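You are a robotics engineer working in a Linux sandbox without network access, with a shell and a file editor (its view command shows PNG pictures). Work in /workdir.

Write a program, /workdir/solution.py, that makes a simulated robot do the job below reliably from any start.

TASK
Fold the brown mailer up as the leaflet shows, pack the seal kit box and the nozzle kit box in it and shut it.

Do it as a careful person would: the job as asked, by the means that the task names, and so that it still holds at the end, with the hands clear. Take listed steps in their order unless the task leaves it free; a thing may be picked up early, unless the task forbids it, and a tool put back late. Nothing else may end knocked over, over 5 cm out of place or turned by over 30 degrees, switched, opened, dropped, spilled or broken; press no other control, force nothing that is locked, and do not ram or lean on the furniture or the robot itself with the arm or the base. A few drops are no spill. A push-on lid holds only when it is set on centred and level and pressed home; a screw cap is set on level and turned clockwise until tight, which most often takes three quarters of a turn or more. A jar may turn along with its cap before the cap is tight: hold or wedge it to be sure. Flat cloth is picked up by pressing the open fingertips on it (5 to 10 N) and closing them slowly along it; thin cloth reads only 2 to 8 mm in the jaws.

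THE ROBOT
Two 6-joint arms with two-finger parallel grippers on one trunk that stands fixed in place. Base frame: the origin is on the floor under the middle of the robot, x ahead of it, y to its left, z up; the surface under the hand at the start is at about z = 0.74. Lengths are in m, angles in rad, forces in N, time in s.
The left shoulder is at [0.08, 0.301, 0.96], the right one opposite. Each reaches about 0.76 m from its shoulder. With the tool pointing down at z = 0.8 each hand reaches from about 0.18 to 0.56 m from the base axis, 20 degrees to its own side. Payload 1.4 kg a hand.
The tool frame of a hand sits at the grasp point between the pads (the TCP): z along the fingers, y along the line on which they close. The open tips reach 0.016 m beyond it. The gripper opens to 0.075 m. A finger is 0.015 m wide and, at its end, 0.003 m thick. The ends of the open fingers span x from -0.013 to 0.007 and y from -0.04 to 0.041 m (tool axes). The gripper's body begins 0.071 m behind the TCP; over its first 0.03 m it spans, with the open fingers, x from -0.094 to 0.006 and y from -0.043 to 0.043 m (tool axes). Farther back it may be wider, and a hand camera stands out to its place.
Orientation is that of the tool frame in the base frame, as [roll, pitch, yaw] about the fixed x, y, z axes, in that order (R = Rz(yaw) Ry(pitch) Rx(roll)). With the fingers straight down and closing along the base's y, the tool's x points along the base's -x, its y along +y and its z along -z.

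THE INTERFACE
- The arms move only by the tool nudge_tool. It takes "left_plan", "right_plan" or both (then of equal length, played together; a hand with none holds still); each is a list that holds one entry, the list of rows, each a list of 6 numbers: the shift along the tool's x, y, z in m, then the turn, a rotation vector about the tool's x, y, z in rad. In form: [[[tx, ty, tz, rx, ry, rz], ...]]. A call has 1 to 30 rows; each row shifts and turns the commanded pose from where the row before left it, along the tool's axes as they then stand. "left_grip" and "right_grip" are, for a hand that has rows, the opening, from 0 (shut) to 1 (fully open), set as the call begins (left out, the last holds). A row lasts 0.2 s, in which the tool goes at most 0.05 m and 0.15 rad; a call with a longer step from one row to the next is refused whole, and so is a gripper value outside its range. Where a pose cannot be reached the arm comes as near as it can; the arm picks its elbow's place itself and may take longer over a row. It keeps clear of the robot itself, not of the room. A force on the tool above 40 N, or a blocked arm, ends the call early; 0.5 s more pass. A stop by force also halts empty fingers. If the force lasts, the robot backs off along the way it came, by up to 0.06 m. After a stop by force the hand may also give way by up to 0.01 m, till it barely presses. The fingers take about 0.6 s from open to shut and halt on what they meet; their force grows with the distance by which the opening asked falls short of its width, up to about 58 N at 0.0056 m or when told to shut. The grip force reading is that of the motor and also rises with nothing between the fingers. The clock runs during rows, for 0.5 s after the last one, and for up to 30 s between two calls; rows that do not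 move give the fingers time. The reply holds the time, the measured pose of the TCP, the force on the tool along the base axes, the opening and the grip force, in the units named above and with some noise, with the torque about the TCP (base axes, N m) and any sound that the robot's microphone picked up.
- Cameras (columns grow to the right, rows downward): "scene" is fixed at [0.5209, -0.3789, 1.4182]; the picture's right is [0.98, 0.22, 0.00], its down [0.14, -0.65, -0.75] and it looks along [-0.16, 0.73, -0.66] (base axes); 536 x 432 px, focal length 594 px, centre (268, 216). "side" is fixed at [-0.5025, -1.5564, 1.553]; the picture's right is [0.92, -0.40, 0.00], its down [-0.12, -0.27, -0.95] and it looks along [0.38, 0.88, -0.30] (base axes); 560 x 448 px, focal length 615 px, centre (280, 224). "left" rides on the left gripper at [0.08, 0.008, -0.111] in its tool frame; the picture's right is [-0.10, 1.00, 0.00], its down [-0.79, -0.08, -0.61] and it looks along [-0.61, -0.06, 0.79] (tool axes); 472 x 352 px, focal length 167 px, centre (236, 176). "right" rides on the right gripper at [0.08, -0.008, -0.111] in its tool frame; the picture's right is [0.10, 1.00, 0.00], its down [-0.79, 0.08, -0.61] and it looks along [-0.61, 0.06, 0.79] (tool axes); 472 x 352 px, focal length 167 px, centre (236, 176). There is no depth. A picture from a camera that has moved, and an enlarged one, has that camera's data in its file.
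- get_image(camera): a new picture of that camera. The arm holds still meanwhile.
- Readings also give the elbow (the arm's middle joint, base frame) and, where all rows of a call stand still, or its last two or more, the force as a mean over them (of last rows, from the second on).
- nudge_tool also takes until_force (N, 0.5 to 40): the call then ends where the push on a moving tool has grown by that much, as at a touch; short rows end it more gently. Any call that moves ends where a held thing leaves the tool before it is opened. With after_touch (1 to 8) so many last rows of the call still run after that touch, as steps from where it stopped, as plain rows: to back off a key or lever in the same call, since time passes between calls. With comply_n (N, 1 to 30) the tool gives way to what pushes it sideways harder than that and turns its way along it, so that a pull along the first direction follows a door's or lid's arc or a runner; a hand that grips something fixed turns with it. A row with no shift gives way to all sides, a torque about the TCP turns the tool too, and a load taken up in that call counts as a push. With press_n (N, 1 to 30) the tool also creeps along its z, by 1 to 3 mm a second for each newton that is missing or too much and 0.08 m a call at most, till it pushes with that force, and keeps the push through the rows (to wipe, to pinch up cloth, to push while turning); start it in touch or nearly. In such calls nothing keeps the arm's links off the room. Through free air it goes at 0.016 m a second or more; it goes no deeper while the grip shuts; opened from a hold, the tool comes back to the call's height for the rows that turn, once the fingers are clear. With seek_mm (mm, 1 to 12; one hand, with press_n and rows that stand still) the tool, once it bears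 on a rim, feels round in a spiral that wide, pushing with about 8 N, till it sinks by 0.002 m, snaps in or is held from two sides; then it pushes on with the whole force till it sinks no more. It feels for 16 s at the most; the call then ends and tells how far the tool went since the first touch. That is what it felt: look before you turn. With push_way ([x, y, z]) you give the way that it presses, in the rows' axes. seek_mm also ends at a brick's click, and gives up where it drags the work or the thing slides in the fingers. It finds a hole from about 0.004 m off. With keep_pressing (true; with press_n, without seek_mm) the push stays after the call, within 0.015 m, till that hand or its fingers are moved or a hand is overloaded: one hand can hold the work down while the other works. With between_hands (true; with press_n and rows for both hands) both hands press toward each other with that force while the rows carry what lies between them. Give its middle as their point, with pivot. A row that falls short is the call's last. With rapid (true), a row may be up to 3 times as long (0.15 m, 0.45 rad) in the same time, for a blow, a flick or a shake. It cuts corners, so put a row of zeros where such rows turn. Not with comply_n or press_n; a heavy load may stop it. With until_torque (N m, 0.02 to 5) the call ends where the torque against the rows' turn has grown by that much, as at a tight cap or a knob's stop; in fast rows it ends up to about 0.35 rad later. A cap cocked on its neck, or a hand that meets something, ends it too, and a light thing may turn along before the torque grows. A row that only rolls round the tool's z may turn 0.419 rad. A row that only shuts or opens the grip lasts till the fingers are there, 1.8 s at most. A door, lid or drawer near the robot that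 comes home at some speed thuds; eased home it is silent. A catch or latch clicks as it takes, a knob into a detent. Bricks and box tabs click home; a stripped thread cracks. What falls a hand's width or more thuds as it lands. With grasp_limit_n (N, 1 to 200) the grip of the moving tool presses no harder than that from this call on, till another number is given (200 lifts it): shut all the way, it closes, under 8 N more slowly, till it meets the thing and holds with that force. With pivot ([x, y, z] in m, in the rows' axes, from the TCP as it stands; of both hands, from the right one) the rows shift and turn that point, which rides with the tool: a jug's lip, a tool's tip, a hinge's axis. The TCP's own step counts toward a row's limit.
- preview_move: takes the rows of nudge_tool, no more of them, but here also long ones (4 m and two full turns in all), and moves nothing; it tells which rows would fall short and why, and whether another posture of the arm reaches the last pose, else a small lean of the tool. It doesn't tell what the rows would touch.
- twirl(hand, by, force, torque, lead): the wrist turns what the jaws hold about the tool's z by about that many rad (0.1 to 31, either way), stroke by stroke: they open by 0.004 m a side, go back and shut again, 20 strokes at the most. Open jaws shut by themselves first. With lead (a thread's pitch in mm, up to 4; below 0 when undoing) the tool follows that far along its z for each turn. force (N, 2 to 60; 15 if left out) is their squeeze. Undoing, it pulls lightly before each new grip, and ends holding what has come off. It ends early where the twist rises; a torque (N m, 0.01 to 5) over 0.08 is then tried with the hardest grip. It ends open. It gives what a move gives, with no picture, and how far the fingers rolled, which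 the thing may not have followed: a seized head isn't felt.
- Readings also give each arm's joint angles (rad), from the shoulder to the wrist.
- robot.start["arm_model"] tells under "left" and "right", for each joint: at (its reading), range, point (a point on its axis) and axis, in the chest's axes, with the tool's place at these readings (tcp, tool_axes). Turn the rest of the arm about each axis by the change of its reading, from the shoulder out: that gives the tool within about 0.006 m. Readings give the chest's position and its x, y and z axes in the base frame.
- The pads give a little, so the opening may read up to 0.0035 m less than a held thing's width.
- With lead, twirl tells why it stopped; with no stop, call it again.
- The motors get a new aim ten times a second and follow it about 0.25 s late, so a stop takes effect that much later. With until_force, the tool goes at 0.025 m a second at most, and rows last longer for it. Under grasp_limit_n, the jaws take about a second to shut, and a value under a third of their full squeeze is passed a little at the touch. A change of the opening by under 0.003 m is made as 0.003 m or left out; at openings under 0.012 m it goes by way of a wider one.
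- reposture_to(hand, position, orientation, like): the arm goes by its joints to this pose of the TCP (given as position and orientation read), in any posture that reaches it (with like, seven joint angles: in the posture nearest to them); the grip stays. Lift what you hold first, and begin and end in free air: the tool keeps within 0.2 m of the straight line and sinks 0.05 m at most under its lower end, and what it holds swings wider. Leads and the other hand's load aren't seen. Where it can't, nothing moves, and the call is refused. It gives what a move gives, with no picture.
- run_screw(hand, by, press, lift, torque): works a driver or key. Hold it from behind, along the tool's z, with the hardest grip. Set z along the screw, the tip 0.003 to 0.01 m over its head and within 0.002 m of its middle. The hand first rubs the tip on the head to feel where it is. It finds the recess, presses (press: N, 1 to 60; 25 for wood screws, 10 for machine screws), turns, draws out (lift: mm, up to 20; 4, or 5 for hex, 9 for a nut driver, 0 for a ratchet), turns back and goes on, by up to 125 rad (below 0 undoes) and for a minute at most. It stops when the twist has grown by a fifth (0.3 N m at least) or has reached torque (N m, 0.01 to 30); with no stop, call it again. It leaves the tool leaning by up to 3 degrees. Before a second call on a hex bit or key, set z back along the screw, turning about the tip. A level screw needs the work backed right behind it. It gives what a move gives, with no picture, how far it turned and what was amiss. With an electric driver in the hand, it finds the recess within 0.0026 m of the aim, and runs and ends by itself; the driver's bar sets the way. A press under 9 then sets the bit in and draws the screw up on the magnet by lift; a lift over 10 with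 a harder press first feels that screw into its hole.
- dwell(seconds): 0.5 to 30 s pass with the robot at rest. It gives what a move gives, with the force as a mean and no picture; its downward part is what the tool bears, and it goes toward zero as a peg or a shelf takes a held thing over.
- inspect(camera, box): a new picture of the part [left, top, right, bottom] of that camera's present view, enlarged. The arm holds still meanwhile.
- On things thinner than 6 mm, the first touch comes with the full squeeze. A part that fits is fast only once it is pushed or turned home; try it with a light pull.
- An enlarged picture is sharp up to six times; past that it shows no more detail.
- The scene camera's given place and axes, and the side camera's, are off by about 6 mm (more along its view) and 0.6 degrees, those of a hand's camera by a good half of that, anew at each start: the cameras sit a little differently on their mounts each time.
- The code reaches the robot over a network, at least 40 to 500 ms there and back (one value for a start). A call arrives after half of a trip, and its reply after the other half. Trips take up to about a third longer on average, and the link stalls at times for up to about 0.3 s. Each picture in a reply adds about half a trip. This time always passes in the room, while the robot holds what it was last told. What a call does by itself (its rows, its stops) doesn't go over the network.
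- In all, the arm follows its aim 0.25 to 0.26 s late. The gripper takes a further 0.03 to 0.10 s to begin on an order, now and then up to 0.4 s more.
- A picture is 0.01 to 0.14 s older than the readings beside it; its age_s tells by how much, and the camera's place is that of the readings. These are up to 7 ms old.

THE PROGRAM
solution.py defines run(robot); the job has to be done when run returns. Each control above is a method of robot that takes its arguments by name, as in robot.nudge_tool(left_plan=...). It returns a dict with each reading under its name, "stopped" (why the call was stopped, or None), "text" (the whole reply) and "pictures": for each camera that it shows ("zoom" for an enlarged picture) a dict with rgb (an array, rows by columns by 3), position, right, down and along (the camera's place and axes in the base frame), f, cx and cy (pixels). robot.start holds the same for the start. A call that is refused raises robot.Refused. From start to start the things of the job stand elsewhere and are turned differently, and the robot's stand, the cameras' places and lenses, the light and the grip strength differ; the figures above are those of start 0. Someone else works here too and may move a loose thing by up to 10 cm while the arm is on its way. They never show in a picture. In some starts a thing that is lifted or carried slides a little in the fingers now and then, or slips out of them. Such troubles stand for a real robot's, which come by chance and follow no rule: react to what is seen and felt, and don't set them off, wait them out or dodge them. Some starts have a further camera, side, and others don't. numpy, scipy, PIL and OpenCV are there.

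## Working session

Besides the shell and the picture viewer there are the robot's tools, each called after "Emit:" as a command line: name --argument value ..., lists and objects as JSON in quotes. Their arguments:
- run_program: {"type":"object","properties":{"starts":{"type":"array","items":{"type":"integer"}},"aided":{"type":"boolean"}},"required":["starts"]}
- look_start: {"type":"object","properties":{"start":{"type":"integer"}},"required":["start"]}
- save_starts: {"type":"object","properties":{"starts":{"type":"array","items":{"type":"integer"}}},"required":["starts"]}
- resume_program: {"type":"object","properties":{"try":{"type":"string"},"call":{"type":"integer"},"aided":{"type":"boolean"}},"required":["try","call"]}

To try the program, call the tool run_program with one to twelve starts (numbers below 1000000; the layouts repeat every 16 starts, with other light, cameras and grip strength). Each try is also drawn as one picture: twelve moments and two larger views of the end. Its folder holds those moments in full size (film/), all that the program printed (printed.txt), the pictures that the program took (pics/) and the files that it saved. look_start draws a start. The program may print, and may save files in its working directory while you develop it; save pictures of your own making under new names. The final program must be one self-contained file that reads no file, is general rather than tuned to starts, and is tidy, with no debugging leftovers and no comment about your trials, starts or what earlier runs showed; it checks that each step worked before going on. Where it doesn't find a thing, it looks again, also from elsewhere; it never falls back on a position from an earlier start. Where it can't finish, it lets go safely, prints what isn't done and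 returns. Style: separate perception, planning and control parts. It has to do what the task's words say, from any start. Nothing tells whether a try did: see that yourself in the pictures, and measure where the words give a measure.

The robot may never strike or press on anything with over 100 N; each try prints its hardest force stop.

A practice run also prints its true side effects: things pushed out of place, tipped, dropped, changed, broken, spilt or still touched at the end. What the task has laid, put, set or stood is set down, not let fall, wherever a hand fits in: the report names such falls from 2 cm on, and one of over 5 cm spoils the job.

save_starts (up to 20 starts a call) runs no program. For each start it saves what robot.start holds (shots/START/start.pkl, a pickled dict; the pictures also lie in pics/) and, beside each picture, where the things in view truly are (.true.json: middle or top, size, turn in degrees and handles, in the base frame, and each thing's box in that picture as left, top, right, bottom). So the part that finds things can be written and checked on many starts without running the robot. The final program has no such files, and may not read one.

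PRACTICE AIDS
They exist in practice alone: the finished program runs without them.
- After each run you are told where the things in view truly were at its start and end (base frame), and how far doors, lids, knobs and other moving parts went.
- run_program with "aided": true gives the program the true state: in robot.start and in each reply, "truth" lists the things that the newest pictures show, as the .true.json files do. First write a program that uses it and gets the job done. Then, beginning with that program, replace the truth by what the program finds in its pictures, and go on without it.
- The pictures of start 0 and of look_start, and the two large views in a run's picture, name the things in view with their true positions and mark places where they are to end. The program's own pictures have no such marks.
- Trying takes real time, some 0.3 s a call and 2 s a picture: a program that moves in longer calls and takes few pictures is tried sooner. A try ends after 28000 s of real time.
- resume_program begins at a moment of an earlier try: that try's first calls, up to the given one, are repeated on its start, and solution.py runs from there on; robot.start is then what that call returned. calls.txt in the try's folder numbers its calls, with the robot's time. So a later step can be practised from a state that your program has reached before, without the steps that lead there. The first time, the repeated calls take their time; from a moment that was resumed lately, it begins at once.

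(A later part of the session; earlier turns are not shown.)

View /workdir/w/a.png

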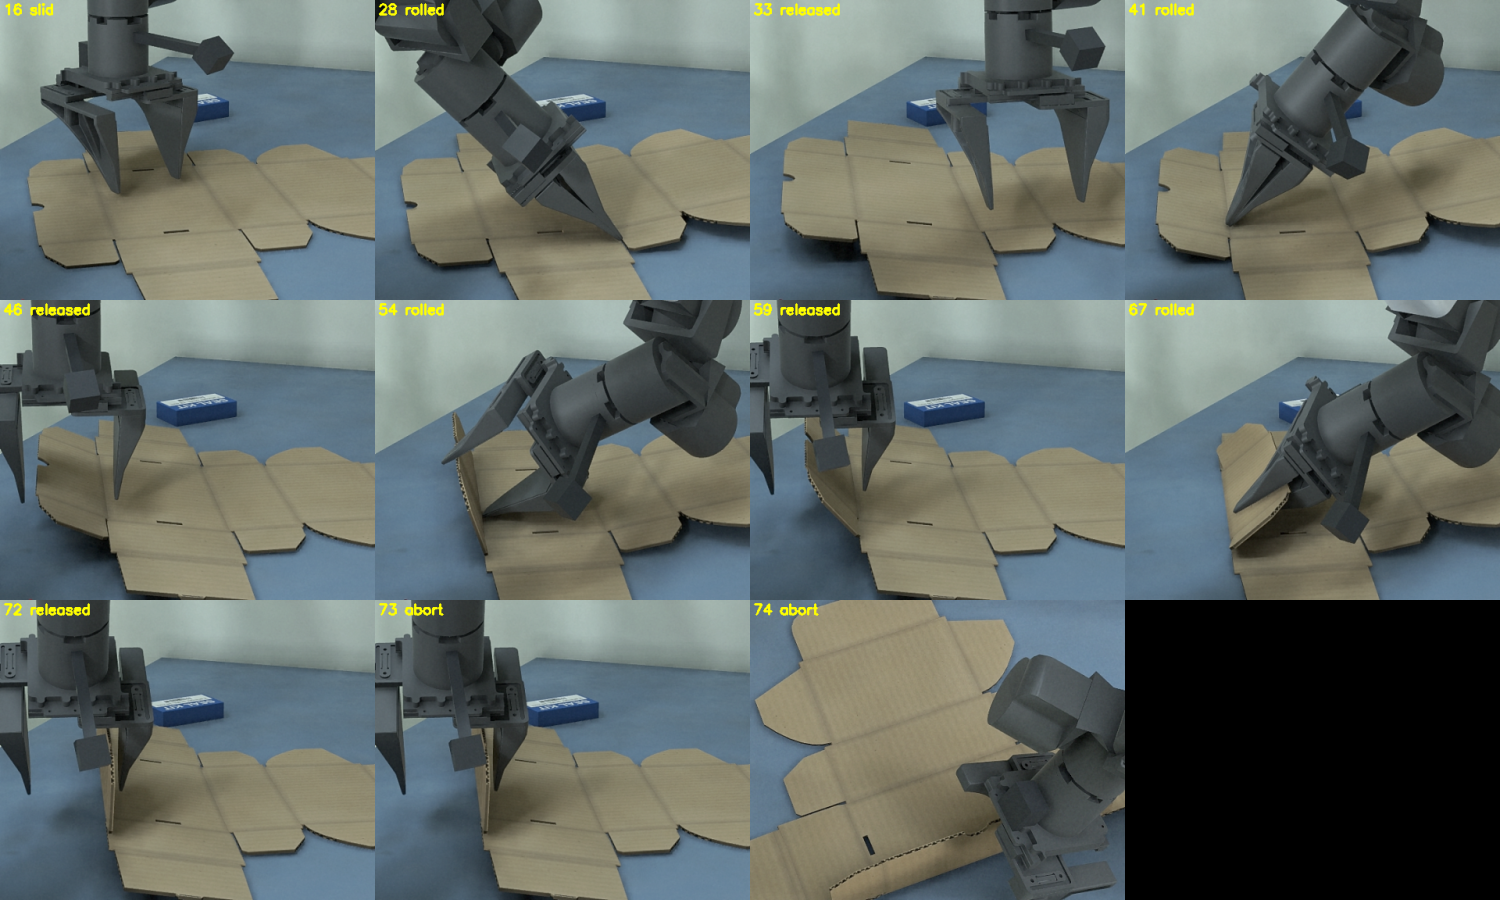

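```bash
cd /workdir; wc -l p/*.py dev/*.py; cat p/a_base.py p/c_mailer.py
```

```text
  174 p/a_base.py
  123 p/b_arm.py
   84 p/c_mailer.py
   39 p/d_calib.py
  235 p/f_plan.py
  206 p/g_strokes.py
  122 p/h_control.py
  132 p/j_job.py
   10 dev/e1.py
    5 dev/e2.py
   84 dev/harness.py
 1214 total
"""Fold the brown mailer, pack the two kit boxes in it and shut it.

Parts: geometry (arms, mailer), perception, planning, control, and the job itself.
Lengths are in mm and angles in degrees, except for joint angles (rad) and at the robot's interface.
A pose is a 4x4 matrix. A hand's pose has the tool's axes and sits midway between the fingertips.
"""
import itertools
from dataclasses import dataclass, field, replace
from functools import cached_property, lru_cache

import cv2
import numpy as np
from scipy import ndimage
from scipy.optimize import least_squares
from scipy.spatial import ConvexHull, cKDTree
from scipy.spatial.transform import Rotation

HANDS = ("left", "right")
OTHER = {"left": "right", "right": "left"}
X, Y, Z = np.eye(3)
TABLE_Z = 740.0


class Trouble(Exception):
    """A step of the job cannot be done or did not work."""


# ======================================================================================
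# Geometry: poses and solids. These functions take stacks of poses as well as single ones.
# ======================================================================================

def vec(*values):
    return np.array(values, float)


def unit(v):
    return v / np.linalg.norm(v, axis=-1, keepdims=True)


def sin(degrees):
    return np.sin(np.radians(degrees))


def cos(degrees):
    return np.cos(np.radians(degrees))


def wrap(degrees, period=360):
    return (degrees + period / 2) % period - period / 2


def heading(degrees):
    return np.stack([cos(degrees), sin(degrees), np.zeros_like(degrees)], -1)


SKEW = np.cross(np.eye(3)[:, None], np.eye(3)).transpose(0, 2, 1).reshape(3, 9)


def rotation(axis, rad):
    """The pose of a turn about a unit axis through the origin."""
    k = (axis @ SKEW).reshape(np.shape(axis)[:-1] + (3, 3))
    rad = np.asarray(rad, float)[..., None, None]
    return pose(axes=np.eye(3) + np.sin(rad) * k + (1 - np.cos(rad)) * (k @ k))


def turn(axis, degrees):
    return rotation(axis, np.radians(degrees))


def from_rotvec(v):
    return pose(axes=cv2.Rodrigues(np.asarray(v, float))[0])


def to_rotvec(p):
    return Rotation.from_matrix(p[..., :3, :3]).as_rotvec()


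def pose(point=(0, 0, 0), axes=np.eye(3)):
    result = np.zeros(np.broadcast_shapes(np.shape(point)[:-1], axes.shape[:-2]) + (4, 4))
    result[..., :3, :3], result[..., :3, 3], result[..., 3, 3] = axes[..., :3, :3], point, 1
    return result


def place_of(p):
    return p[..., :3, 3]


def inverse(p):
    return pose(axes=p.swapaxes(-1, -2)) @ pose(-place_of(p))


def apply(p, points):
    points = np.asarray(points)
    return points @ p[..., :3, :3].swapaxes(-1, -2) + (place_of(p) if points.ndim == 1 else p[..., None, :3, 3])


def on_table(x, y, yaw):
    return pose(np.stack([x, y, np.full(np.shape(x), TABLE_Z)], -1), turn(Z, yaw))


def yaw_of(p):
    return np.degrees(np.arctan2(p[..., 1, 0], p[..., 0, 0]))


def blend(a, b, t):
    return pose(place_of(a + t * (b - a)), a @ from_rotvec(t * to_rotvec(inverse(a) @ b)))


def apart(a, b):
    """Distance and angle between two poses."""
    cosine = ((a * b)[..., :3, :3].sum((-1, -2)) - 1) / 2
    return np.linalg.norm(place_of(a - b), axis=-1), np.degrees(np.arccos(np.clip(cosine, -1, 1)))


def grid(*ranges):
    """Every combination of the given values, one array for each range."""
    return [values.ravel() for values in np.meshgrid(*(np.asarray(r, float) for r in ranges), indexing="ij")]


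def along_edges(corners, step, closed=True):
    """Points on a polygon's edges, at most `step` apart."""
    corners = np.asarray(corners, float)
    ends = np.roll(corners, -1, 0) if closed else corners[1:]
    return np.vstack([np.linspace(a, b, int(np.linalg.norm(b - a) / step) + 1, endpoint=False)
                      for a, b in zip(corners, ends)])


def block(low, high):
    return np.array(list(itertools.product(*zip(low, high))), float)


def rod(start, end, radius):
    start, end = vec(*start), vec(*end)
    way = unit(end - start)
    ring = apply(turn(way, np.arange(22.5, 360, 45)), unit(np.cross(way, X if abs(way[0]) < .8 else Y))) * radius * 1.05
    return np.vstack([start + ring, end + ring])


class Solid:
    """A union of convex pieces, with points on its edges and a table of distances around it."""

    def __init__(self, pieces, step, cell, reach):
        self.hulls, self.cell, self.reach = [ConvexHull(corners) for corners in pieces], cell, reach
        points = []
        for corners, hull in zip(pieces, self.hulls):
            points.append(corners[hull.vertices])
            for face, (simplex, neighbours) in enumerate(zip(hull.simplices, hull.neighbors)):
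                for k, other in enumerate(neighbours):
                    if other > face and hull.equations[face, :3] @ hull.equations[other, :3] < .999:
                        points.append(along_edges(corners[np.delete(simplex, k)], step, False)[1:])
        self.points = np.unique(np.vstack(points).round(1), axis=0)
        self.low = self.points.min(0) - reach - cell

    @cached_property
    def table(self):
        x, y, z = np.ix_(*(np.arange(a, b + self.reach + 2 * self.cell, self.cell, dtype=np.float32)
                           for a, b in zip(self.low, self.points.max(0))))
        table = np.float32(self.reach)
        for hull in self.hulls:
            piece = np.float32(-np.inf)
            for a, b, c, d in np.unique(hull.equations.round(4), axis=0).astype(np.float32):
                piece = np.maximum(piece, a * x + b * y + (c * z + d))
            table = np.minimum(table, piece)
        return table

    def distance(self, places, points):
        """Least signed distance of the points from the solid at each of its places, `reach` at the most."""
        if not len(points):
            return np.full(places.shape[:-2], float(self.reach))
        to_cells = (pose(self.cell / 2 - self.low) @ inverse(places))[..., :3, :].astype(np.float32) / self.cell
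        cells = (to_cells @ np.c_[points, np.ones(len(points))].T.astype(np.float32)).astype(np.int32)
        return self.table.ravel()[np.ravel_multi_index(tuple(np.moveaxis(cells, -2, 0)), self.table.shape, "clip")].min(-1)




# ======================================================================================
# Geometry: the mailer
# Its frame lies on the table under the middle of the floor panel: x to the right, y toward the lid.
# ======================================================================================

BOARD = 3.0
HALF_DEPTH, WALL_HEIGHT = 51.5, 63.1
EAR_X, OUTER_X, TOP_X, INNER_X, INNER_END = 85.0, 88.0, 151.3, 158.0, 218.4
LID_Y, WING_X, TUCK_Y, TUCK_END = 114.6, 76.5, 214.0, 271.0
SIDES = {"left": -1, "right": 1}


@dataclass
class Panel:
    """One stiff panel: its outline on the flat blank and the crease that joins it to its parent."""
    outline: np.ndarray
    parent: str = None
    hinge: tuple = (0, 0)
    outward: tuple = (0, 1)

    def __post_init__(self):
        self.outline = np.array(self.outline, float)
        if cv2.contourArea(self.outline.astype(np.float32), True) < 0:
            self.outline = self.outline[::-1]
        self.out, self.pivot = vec(*self.outward, 0), vec(*self.hinge, BOARD / 2)
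        self.axis = np.cross(self.out, Z)
        lattice = np.stack(grid(*[np.arange(-120, 120, 6)] * 2), 1) @ turn(Z, 17)[:2, :2] + self.outline.mean(0)
        inside = [p for p in lattice if cv2.pointPolygonTest(self.outline.astype(np.float32), p, True) > 2]
        flat = np.vstack([along_edges(self.outline, 4), np.reshape(inside, (-1, 2))])
        self.points = np.c_[flat, np.full(len(flat), BOARD / 2)]

    def fold(self, angle):
        return pose(self.pivot) @ turn(self.axis, angle) @ pose(-self.pivot)


def symmetric(half):
    return half + [(-x, y) for x, y in reversed(half)]


def make_panels():
    notch = [(11, -LID_Y), (9.5, -109.1), (5.5, -105.1), (.1, -103.6)]
    panels = {
        "floor": Panel(symmetric([(OUTER_X, -HALF_DEPTH), (OUTER_X, HALF_DEPTH)])),
        "front": Panel(symmetric([(85.3, -HALF_DEPTH), (85.3, -LID_Y)] + notch), "floor", (0, -HALF_DEPTH), (0, -1)),
        "back": Panel(symmetric([(85.3, HALF_DEPTH), (85.3, LID_Y), (77.5, LID_Y)]), "floor", (0, HALF_DEPTH)),
        "lid": Panel(symmetric([(77.5, LID_Y), (77.5, 117.6), (77.5, 208), (77.5, 214.5), (72.3, 214.5)]), "back", (0, LID_Y)),
        "tuck": Panel(symmetric([(72.3, 214.5), (72.3, 250), (70.6, 257.5), (66, 264.5), (58.8, 269.3),
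                                 (51.5, TUCK_END)]), "lid", (0, TUCK_Y))}
    ear = vec((85.3, 54.7), (131.8, 54.7), (131.8, 96.5), (107, 111), (85.3, 112.3))
    wing = vec((77.5, 117.6), (84, 118.1), (92.5, 120.7), (103.7, 127.7), (113, 136), (121.8, 146.5),
               (130.6, 159.5), (130.6, 188.5), (77.5, 208))
    outer = vec((OUTER_X, -53), (TOP_X, -53), (TOP_X, -48.6), (TOP_X, 48.6), (TOP_X, 53), (OUTER_X, 53))
    top = vec((TOP_X, -48.6), (INNER_X, -48.3), (INNER_X, 48.3), (TOP_X, 48.6))
    inner = vec((INNER_X, -48.3), (INNER_END, -45.6), (INNER_END, -10.5), (221.2, -8), (221.2, 8),
                (INNER_END, 10.5), (INNER_END, 45.6), (INNER_X, 48.3))
    for side, s in SIDES.items():
        for name, outline, parent, hinge_x in [
                ("front ear", ear * (1, -1), "front", EAR_X), ("back ear", ear, "back", EAR_X),
                ("wing", wing, "lid", WING_X), ("outer", outer, "floor", OUTER_X),
                ("top", top, side + " outer", TOP_X), ("inner", inner, side + " top", INNER_X)]:
            panels[f"{side} {name}"] = Panel(outline * (s, 1), parent, (s * hinge_x, 0), (s, 0))
    return panels


PANELS = make_panels()


def panel_poses(angles):
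    """Where each panel of the flat blank has gone at these crease angles, in the mailer's frame."""
    poses = {"floor": np.eye(4)}
    for name, panel in PANELS.items():
        if panel.parent:
            angle = angles.get(name, 0)
            poses[name] = poses[panel.parent] @ panel.fold(angle) if angle else poses[panel.parent]
    return poses


def card_points(angles, names=PANELS):
    poses = panel_poses(angles)
    return np.vstack([np.zeros((0, 3))] + [apply(poses[name], PANELS[name].points) for name in names])
```

```bash
cd /workdir; cat p/b_arm.py p/d_calib.py
```

```text
# ======================================================================================
# Geometry: the arms
# ======================================================================================

SHOULDER = {"left": vec(60, 300, 960), "right": vec(60, -300, 960)}
MIRROR = {"left": -1, "right": 1}
UPPER_ARM, FOREARM, WRIST_DROP = 264.0, vec(245, 0, 60), 74.0
TCP_TO_TIP = 16.0
TIP_TO_WRIST = vec(-44, 0, -166.3 - TCP_TO_TIP)
TOOL_DOWN = turn(Y, 180)
JOINT_LOW = vec(-2.583, -1.535, .035, -1.535, .035, -2.059)
JOINT_HIGH = vec(3.019, 2.059, 3.054, 1.535, 3.106, 2.059)
JOINT_STIFFNESS = vec(80, 80, 80, 10, 10, 10) * 1000      # N mm / rad
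FULL_OPENING = 75.0
TIP_HALF_WIDTH, TIP_THICKNESS = 6.0, 2.3


def links(hand, q, stretch=(0, 0)):
    """Poses of the upper arm, the forearm, the wrist and the hand at joint angles q."""
    s, q = MIRROR[hand], np.moveaxis(q, -1, 0)
    upper = pose(SHOULDER[hand]) @ rotation(Z, s * q[0]) @ pose(20 * X) @ rotation(Y, q[1])
    fore = upper @ pose((UPPER_ARM + stretch[0]) * Z) @ rotation(Y, q[2] - np.pi / 2)
    wrist = fore @ pose(FOREARM + stretch[1] * X) @ rotation(Y, q[3] - np.pi / 2) @ pose(-WRIST_DROP * Z)
    tool = wrist @ rotation(X, -s * (q[4] - np.pi / 2)) @ rotation(Z, -s * q[5]) @ TOOL_DOWN @ pose(-TIP_TO_WRIST)
    return upper, fore, wrist, tool


def forward(hand, q):
    return links(hand, q)[3]


def solve(hand, target):
    """Joint angles for a hand pose."""
    s = MIRROR[hand]
    w = np.moveaxis(apply(target, TIP_TO_WRIST) - SHOULDER[hand], -1, 0)
    swing = np.arctan2(w[1], w[0])
    m = np.moveaxis(rotation(Z, -swing) @ target @ TOOL_DOWN, (-2, -1), (0, 1))
    lean, pitch, roll = -np.arcsin(np.clip(m[1, 2], -1, 1)), np.arctan2(m[0, 2], m[2, 2]), np.arctan2(m[1, 0], m[1, 1])
    out, up = np.hypot(w[0], w[1]) - 20 + WRIST_DROP * np.sin(pitch), w[2] + WRIST_DROP * np.cos(pitch)
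    fore = np.linalg.norm(FOREARM)
    bend = np.arccos(np.clip((out ** 2 + up ** 2 - UPPER_ARM ** 2 - fore ** 2) / (2 * UPPER_ARM * fore), -1, 1))
    q1 = np.arctan2(out, up) - np.arctan2(fore * np.sin(bend), UPPER_ARM + fore * np.cos(bend))
    q2 = bend + np.arctan2(FOREARM[2], FOREARM[0])
    return np.stack([s * swing, q1, q2, pitch + np.pi - q1 - q2, np.pi / 2 - s * lean, -s * roll], -1)


def joint_margin(q):
    """How far the joints are from their limits and the elbow from straight (rad; below 0: out of reach)."""
    return np.minimum(np.minimum(q - JOINT_LOW, JOINT_HIGH - q).min(-1), (q[..., 2] - .45) / 2)


def joint_axes(hand, q):
    """Directions of the six joint axes, a point on each, and the hand's pose."""
    s = MIRROR[hand]
    upper, fore, wrist, tool = links(hand, q)
    side = upper[:3, 1]
    axes = np.array([s * Z, side, side, side, -s * wrist[:3, 0], s * tool[:3, 2]])
    points = np.array([SHOULDER[hand], place_of(upper), place_of(fore), apply(fore, FOREARM), place_of(wrist), place_of(wrist)])
    return axes, points, tool


def give(hand, q, force, at):
    """How far the soft joints yield when this point of the hand exerts this force."""
    axes, points, tool = joint_axes(hand, q)
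    return np.cross(axes, apply(tool, at) - points) @ force / JOINT_STIFFNESS


def gravity_torque(hand, q):
    """The joints' load in N m."""
    axes, o, tool = joint_axes(hand, q)
    masses = [(1.2, (o[1] + o[2]) / 2, 2), (1.0, (o[2] + o[3]) / 2, 3), (.45, (o[3] + o[4]) / 2, 4),
              (.4, o[4], 5), (.7, apply(tool, (-40, 0, -106)), 6)]
    torque = np.zeros(6)
    for mass, centre, carried_by in masses:
        lever = (centre - o[:carried_by]) / 1000
        torque[:carried_by] += 9.81 * mass * (lever[:, 0] * axes[:carried_by, 1] - lever[:, 1] * axes[:carried_by, 0])
    return torque


def finger_pieces():
    """A finger, its pad in the plane y = 0 and its back toward +y."""
    def slab(outline):
        thickness = np.interp([-z for _, z in outline], [0, 31, 82], [TIP_THICKNESS, 7.5, 21])
        return np.array([(x, y, z) for (x, z), t in zip(outline, thickness) for y in (0, t)])
    return [slab([(6.3, 0), (-6, 0), (-31, -31), (6.3, -31)]),
            slab([(6.3, -31), (-31, -31), (-63, -63), (-63, -87), (6.3, -87)]),
            slab([(-63, -63), (-94, -73), (-94, -87), (-63, -87)])]


def palm_pieces(hand):
    y = -8 * MIRROR[hand]
    return [block((-94, -43, -117), (6, 43, -87)), rod((-44, 0, -116), (-44, 0, -211), 29),
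            block((-94, -10, -146), (-73, 10, -116)), block((72, y - 14, -150), (102, y + 14, -120)),
            block((-15, y - 5, -146), (80, y + 5, -130))]


FINGER = Solid(finger_pieces(), 20, 1, 30)
PALM = {hand: Solid(palm_pieces(hand), 25, 2.5, 60) for hand in HANDS}
WRIST = Solid([rod((8, 0, 0), (70, 0, 0), 29), block((20, -30, 0), (50, 30, 74)), rod((0, -35, 74), (0, 35, 74), 32)], 40, 4, 60)
FORE = Solid([rod((0, -40, 0), (0, 40, 0), 40), rod((30, 0, 58), (245, 0, 60), 30)], 40, 4, 60)
TRUNK_FRONT, TRUNK_TOP = 152.0, 853.0


def finger_parts(tool, opening):
    """Solids with their places."""
    shift = pose(np.multiply.outer(opening / 2, Y))
    return [(FINGER, tool @ shift), (FINGER, tool @ np.diag([1., -1, 1, 1]) @ shift)]


def arm_parts(hand, q, opening):
    """Two fingers, the palm, the wrist and the forearm."""
    _, fore, wrist, tool = links(hand, q)
    return finger_parts(tool, opening) + [(PALM[hand], tool), (WRIST, wrist), (FORE, fore)]


def parts_points(parts):
    return np.concatenate([apply(places, solid.points) for solid, places in parts], -2)


def parts_distance(parts, points):
    return np.min([solid.distance(places, points) for solid, places in parts], 0)


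# ======================================================================================
# Perception: where the hands truly are
# ======================================================================================

class ArmModel:
    """Maps an arm's readings to the true pose of its hand and camera, and true poses to commands.

    Parameters: joint offsets (6), shift (3) and tilt (2) of the shoulder, link lengths (2), sag per load (4),
    play in the wrist (2), shift (3) and turn (3) of the camera on its mount.
    """
    USUAL = np.r_[[0] * 10, -.012, -1.7, -2, .0005, 0, .004, .003, .002, .001, [0] * 6]
    SPREAD = np.r_[[.05] * 6, [12] * 3, [.015] * 2, 2, 2, .001, .001, .003, .004, .0015, .0015, [4] * 3, [.006] * 3]
    LAG = vec(.0018, .0006, .0006, .0006, .001, 0)

    def __init__(self, hand, mount):
        self.hand, self.mount, self.values = hand, mount, self.USUAL.copy()

    def tool(self, q, values=None, load=None):
        v = self.values if values is None else values
        load = gravity_torque(self.hand, q) if load is None else load
        q = q + v[:6]
        q[..., 1:5] += v[13:17] * (load[..., 1:5] - (7, 5, 0, 0))
        q[..., 3:5] += v[17:19] * np.tanh(load[..., 3:5] / .03)
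        base = pose(SHOULDER[self.hand] + v[6:9]) @ rotation(X, v[9]) @ rotation(Y, v[10]) @ pose(-SHOULDER[self.hand])
        return base @ links(self.hand, q, v[11:13])[3]

    def camera(self, q, values=None, load=None):
        v = self.values if values is None else values
        return self.tool(q, v, load) @ pose(v[19:22]) @ self.mount @ from_rotvec(v[22:25])

    def command(self, target):
        """The joint readings at which the hand is truly at this pose."""
        aim = target
        for _ in range(4):
            q = solve(self.hand, aim)
            aim = forward(self.hand, q) @ inverse(self.tool(q)) @ target
        return solve(self.hand, aim)
```

```bash
cd /workdir; cat p/f_plan.py
```

```text
# ======================================================================================
# Planning: what is where, and clear ways for the arms
# ======================================================================================

class Ground:
    """Heights of whatever stands round the work place, as a map of the table's plane."""
    CELL, LOW, SHAPE = 10.0, vec(-200, -900), (130, 180)

    def __init__(self, heights, table):
        self.heights, self.table = heights, table
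        self.tops = np.full(self.SHAPE, -1000.0)
        for cells, drop in ((1, 0), (2, 15), (3, 40)):
            spread = cv2.dilate(heights, cv2.getStructuringElement(cv2.MORPH_ELLIPSE, (2 * cells + 1,) * 2))
            self.tops = np.maximum(self.tops, np.where(spread > 0, TABLE_Z + spread - drop, -1000))

    @classmethod
    def centres(cls):
        return np.stack(np.indices(cls.SHAPE), -1) * cls.CELL + cls.LOW

    def at(self, values, points):
        cells = np.rint((points[..., :2] - self.LOW) / self.CELL).astype(int)
        return values.ravel()[np.ravel_multi_index((cells[..., 0], cells[..., 1]), self.SHAPE, "clip")]

    def clearance(self, points):
        return (points[..., 2] - self.at(self.tops, points)).min(-1)


@dataclass
class Scene:
    """The mailer's pose and crease angles, what lies in it (points in its frame), and the surroundings."""
    mailer: np.ndarray
    angles: dict
    ground: Ground
    contents: np.ndarray = field(default_factory=lambda: np.zeros((0, 3)))

    def points(self):
        return apply(self.mailer, np.vstack([card_points(self.angles), self.contents]))


def room_clearance(parts, ground):
    """Room left between an arm and the table, the things on it and the robot's own trunk."""
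    fingers, rest = parts_points(parts[:2]), parts_points(parts[2:])
    both = np.concatenate([fingers, rest], -2)
    trunk = np.maximum(both[..., 0] - TRUNK_FRONT, both[..., 2] - TRUNK_TOP).min(-1) - 20
    return np.minimum(np.minimum(trunk, rest[..., 2].min(-1) - TABLE_Z - 4), ground.clearance(both))


def arm_gap(parts, other):
    """Room left between an arm and the points of the other one, beyond what the robot insists on."""
    return np.minimum(parts_distance(parts[:2], other) - 12, parts_distance(parts[2:], other) - 30)


class Router:
    """Finds ways through free air for one arm while everything else stands still."""
    ROOM = 12

    def __init__(self, hand, opening, scene, other_arm, load=None):
        self.hand, self.opening, self.ground, self.other_arm = hand, opening, scene.ground, other_arm
        self.card, self.load = scene.points(), load
        self.random = np.random.default_rng(0)

    def clearance(self, q, stride=3):
        parts = arm_parts(self.hand, q, self.opening)
        room = [parts_distance(parts, self.card[::stride]) - BOARD / 2, room_clearance(parts, self.ground) + 8,
                arm_gap(parts, self.other_arm) + 8, place_of(parts[2][1])[..., 2] - TABLE_Z,
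                np.where(joint_margin(q) > .02, np.inf, -100)]
        if self.load:
            solid, grip = self.load
            places = parts[2][1] @ grip
            points = apply(places, solid.points)
            room += [solid.distance(places, self.card[::stride]), self.ground.clearance(points),
                     points[..., 2].min(-1) - TABLE_Z]
        return np.min(room, 0)

    def way_out(self, q):
        """The straight way from a tight place into free air that keeps the most room."""
        tool, steps = forward(self.hand, q), np.arange(0, 200, 8.0)
        back = -tool[:3, 2]
        ways = [back, Z] + [unit(back + k * sign * tool[:3, axis]) for k in (.3, .8, 3) for sign in (1, -1) for axis in (0, 1)]
        best, best_score = None, -np.inf
        for number, way in enumerate(ways):
            path = solve(self.hand, pose(np.outer(steps, way)) @ tool)
            room = self.clearance(path, 1)
            free = np.flatnonzero(room > self.ROOM + 3)
            if len(free):
                path, room = path[:free[0] + 1], room[:free[0] + 1]
                score = np.minimum(room[1:] - room[0], 2).min(initial=2) - .004 * steps[free[0]] - .01 * number
                if score > best_score and room.min() > min(room[0] - 1.5, 3):
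                    best, best_score = path, score
        if best is None:
            raise Trouble(f"the {self.hand} hand has no clear way in or out")
        return list(best)

    @staticmethod
    def line(a, b):
        return np.linspace(a, b, int(np.abs((b - a) * (5, 5, 4, 3, 2.5, 1.2)).sum() * 6) + 2)

    def free(self, a, b):
        return self.clearance(self.line(a, b)).min() > self.ROOM

    def connect(self, start, goal):
        """Corner points of a way between two postures, found by growing a tree from each."""
        if self.free(start, goal):
            return [start, goal]
        trees = [[(start, None)], [(goal, None)]]
        for attempt in range(1200):
            aim = start + self.random.random() * (goal - start) + self.random.normal(0, .25 + attempt / 1500, 6)
            ends = []
            for tree in trees[::1 if attempt % 2 else -1]:
                near = min(tree, key=lambda node: np.abs(node[0] - aim).sum())
                line = self.line(near[0], aim)
                reached = np.argmin(np.r_[self.clearance(line)[1:] > self.ROOM, False])
                if not reached:
                    break
                tree.append((line[reached], near))
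                ends.append(line[reached])
                aim = ends[0]
            if len(ends) == 2 and np.allclose(*ends):
                return self.shorten(self.branch(trees[0][-1])[::-1] + self.branch(trees[1][-1])[1:])
        raise Trouble(f"the {self.hand} arm has no clear way")

    @staticmethod
    def branch(node):
        return [node[0]] + (Router.branch(node[1]) if node[1] else [])

    def shorten(self, corners):
        for _ in range(3):
            points = [p for a, b in zip(corners, corners[1:]) for p in np.linspace(a, b, 3, endpoint=False)] + corners[-1:]
            corners, at = points[:1], 0
            while at < len(points) - 1:
                at = next((k for k in range(len(points) - 1, at + 1, -1) if self.free(points[at], points[k])), at + 1)
                corners.append(points[at])
        return corners

    def route(self, start, goal):
        """Hand poses for the way out of the start, the way through free air, and the way in to the goal."""
        leave, arrive = self.way_out(start), self.way_out(goal)[::-1]
        corners = self.connect(leave[-1], arrive[0])
        middle = [q for a, b in zip(corners, corners[1:]) for q in self.line(a, b)[1:]]
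        return [forward(self.hand, np.array(part)) for part in (leave, middle, arrive)]


# ======================================================================================
# Planning: choosing among ways to make a stroke
# ======================================================================================

@dataclass
class Strokes:
    """Candidates for one stroke of a hand, in the mailer's frame. Axis 0 counts candidates, axis 1 stations.

    `states` are the crease angles at each station. The fingertips may touch the panels in `touched`,
    and the whole fingers those in `held`.
    """
    tools: np.ndarray
    openings: np.ndarray
    states: list
    cost: np.ndarray
    touched: tuple = ()
    held: tuple = ()
    notes: dict = field(default_factory=dict)

    def __post_init__(self):
        self.openings = np.broadcast_to(self.openings, self.tools.shape[:2]).astype(float)
        self.cost = np.broadcast_to(self.cost, len(self.tools)).astype(float)

    def __len__(self):
        return len(self.tools)

    def __getitem__(self, which):
        return replace(self, tools=self.tools[which], openings=self.openings[which], cost=self.cost[which],
                       notes={name: values[which] for name, values in self.notes.items()})

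    def keep(self, room, least, enough, weight):
        """Drops the candidates with too little room and charges the others for what they lack."""
        return replace(self, cost=self.cost + weight * (1 - np.minimum(room / enough, 1)) ** 2)[room >= least]

    def best(self, count):
        return self[np.argsort(self.cost)[:count]]


def clear_of_card(strokes, hand, contents):
    """The candidates whose hand touches the card only where it should."""
    room = np.full(len(strokes), np.inf)
    for station in np.argsort(-np.abs(np.arange(len(strokes.states)) - len(strokes.states) / 2)):
        alive = np.flatnonzero(room >= 1)
        state = strokes.states[station]
        others = [name for name in PANELS if name not in strokes.touched + strokes.held]
        apart_from, touched = np.vstack([card_points(state, others), contents]), card_points(state, strokes.touched)
        everything = np.vstack([card_points(state), contents])[::3]
        for some in np.array_split(alive, len(alive) // 200 + 1) if len(alive) else ():
            tools = strokes.tools[some, station]
            fingers = finger_parts(tools, strokes.openings[some, station])
            tips = cKDTree(np.vstack([place_of(places) for _, places in fingers]))
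            near = np.vstack([apart_from[tips.query(apart_from, distance_upper_bound=125)[0] < 125],
                              touched[tips.query(touched)[0] > 18]])
            room[some] = np.min([room[some], parts_distance(fingers, near) - BOARD / 2,
                                 (PALM[hand].distance(tools, everything) - BOARD / 2) * .6 - 1], 0)
    return strokes.keep(room, 1, 8, 3)


def within_reach(strokes, hand, mailer):
    margin = joint_margin(solve(hand, mailer @ strokes.tools)).min(1)
    return strokes.keep(margin, .08, .3, 1.5)


def clear_of_room(strokes, hand, scene):
    parts = arm_parts(hand, solve(hand, scene.mailer @ strokes.tools), strokes.openings)
    return strokes.keep(room_clearance(parts, scene.ground).min(1), 0, 15, 1.5)


def arm_clear_of_card(strokes, hand, scene):
    room = np.full(len(strokes), np.inf)
    for station, state in enumerate(strokes.states):
        parts = arm_parts(hand, solve(hand, scene.mailer @ strokes.tools[:, station]), 0.0)
        room = np.minimum(room, parts_distance(parts[3:], apply(scene.mailer, card_points(state)[::5])))
    return strokes.keep(room, 8, 20, 1)


def feasible(strokes, hand, scene):
    """The candidates that this arm can make, cheapest first."""
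    strokes = clear_of_room(within_reach(strokes, hand, scene.mailer), hand, scene)
    return arm_clear_of_card(clear_of_card(strokes, hand, scene.contents).best(300), hand, scene).best(300)


def swept_points(strokes, hand, mailer):
    """Points on the arm all through the first candidate."""
    parts = arm_parts(hand, solve(hand, mailer @ strokes.tools[0]), strokes.openings[0])
    return parts_points(parts).reshape(-1, 3)


def clear_of_arm(strokes, hand, mailer, other_arm):
    parts = arm_parts(hand, solve(hand, mailer @ strokes.tools[:, 0]), strokes.openings[:, 0])
    return strokes.keep(arm_gap(parts, other_arm), 0, 20, 1.5)
```

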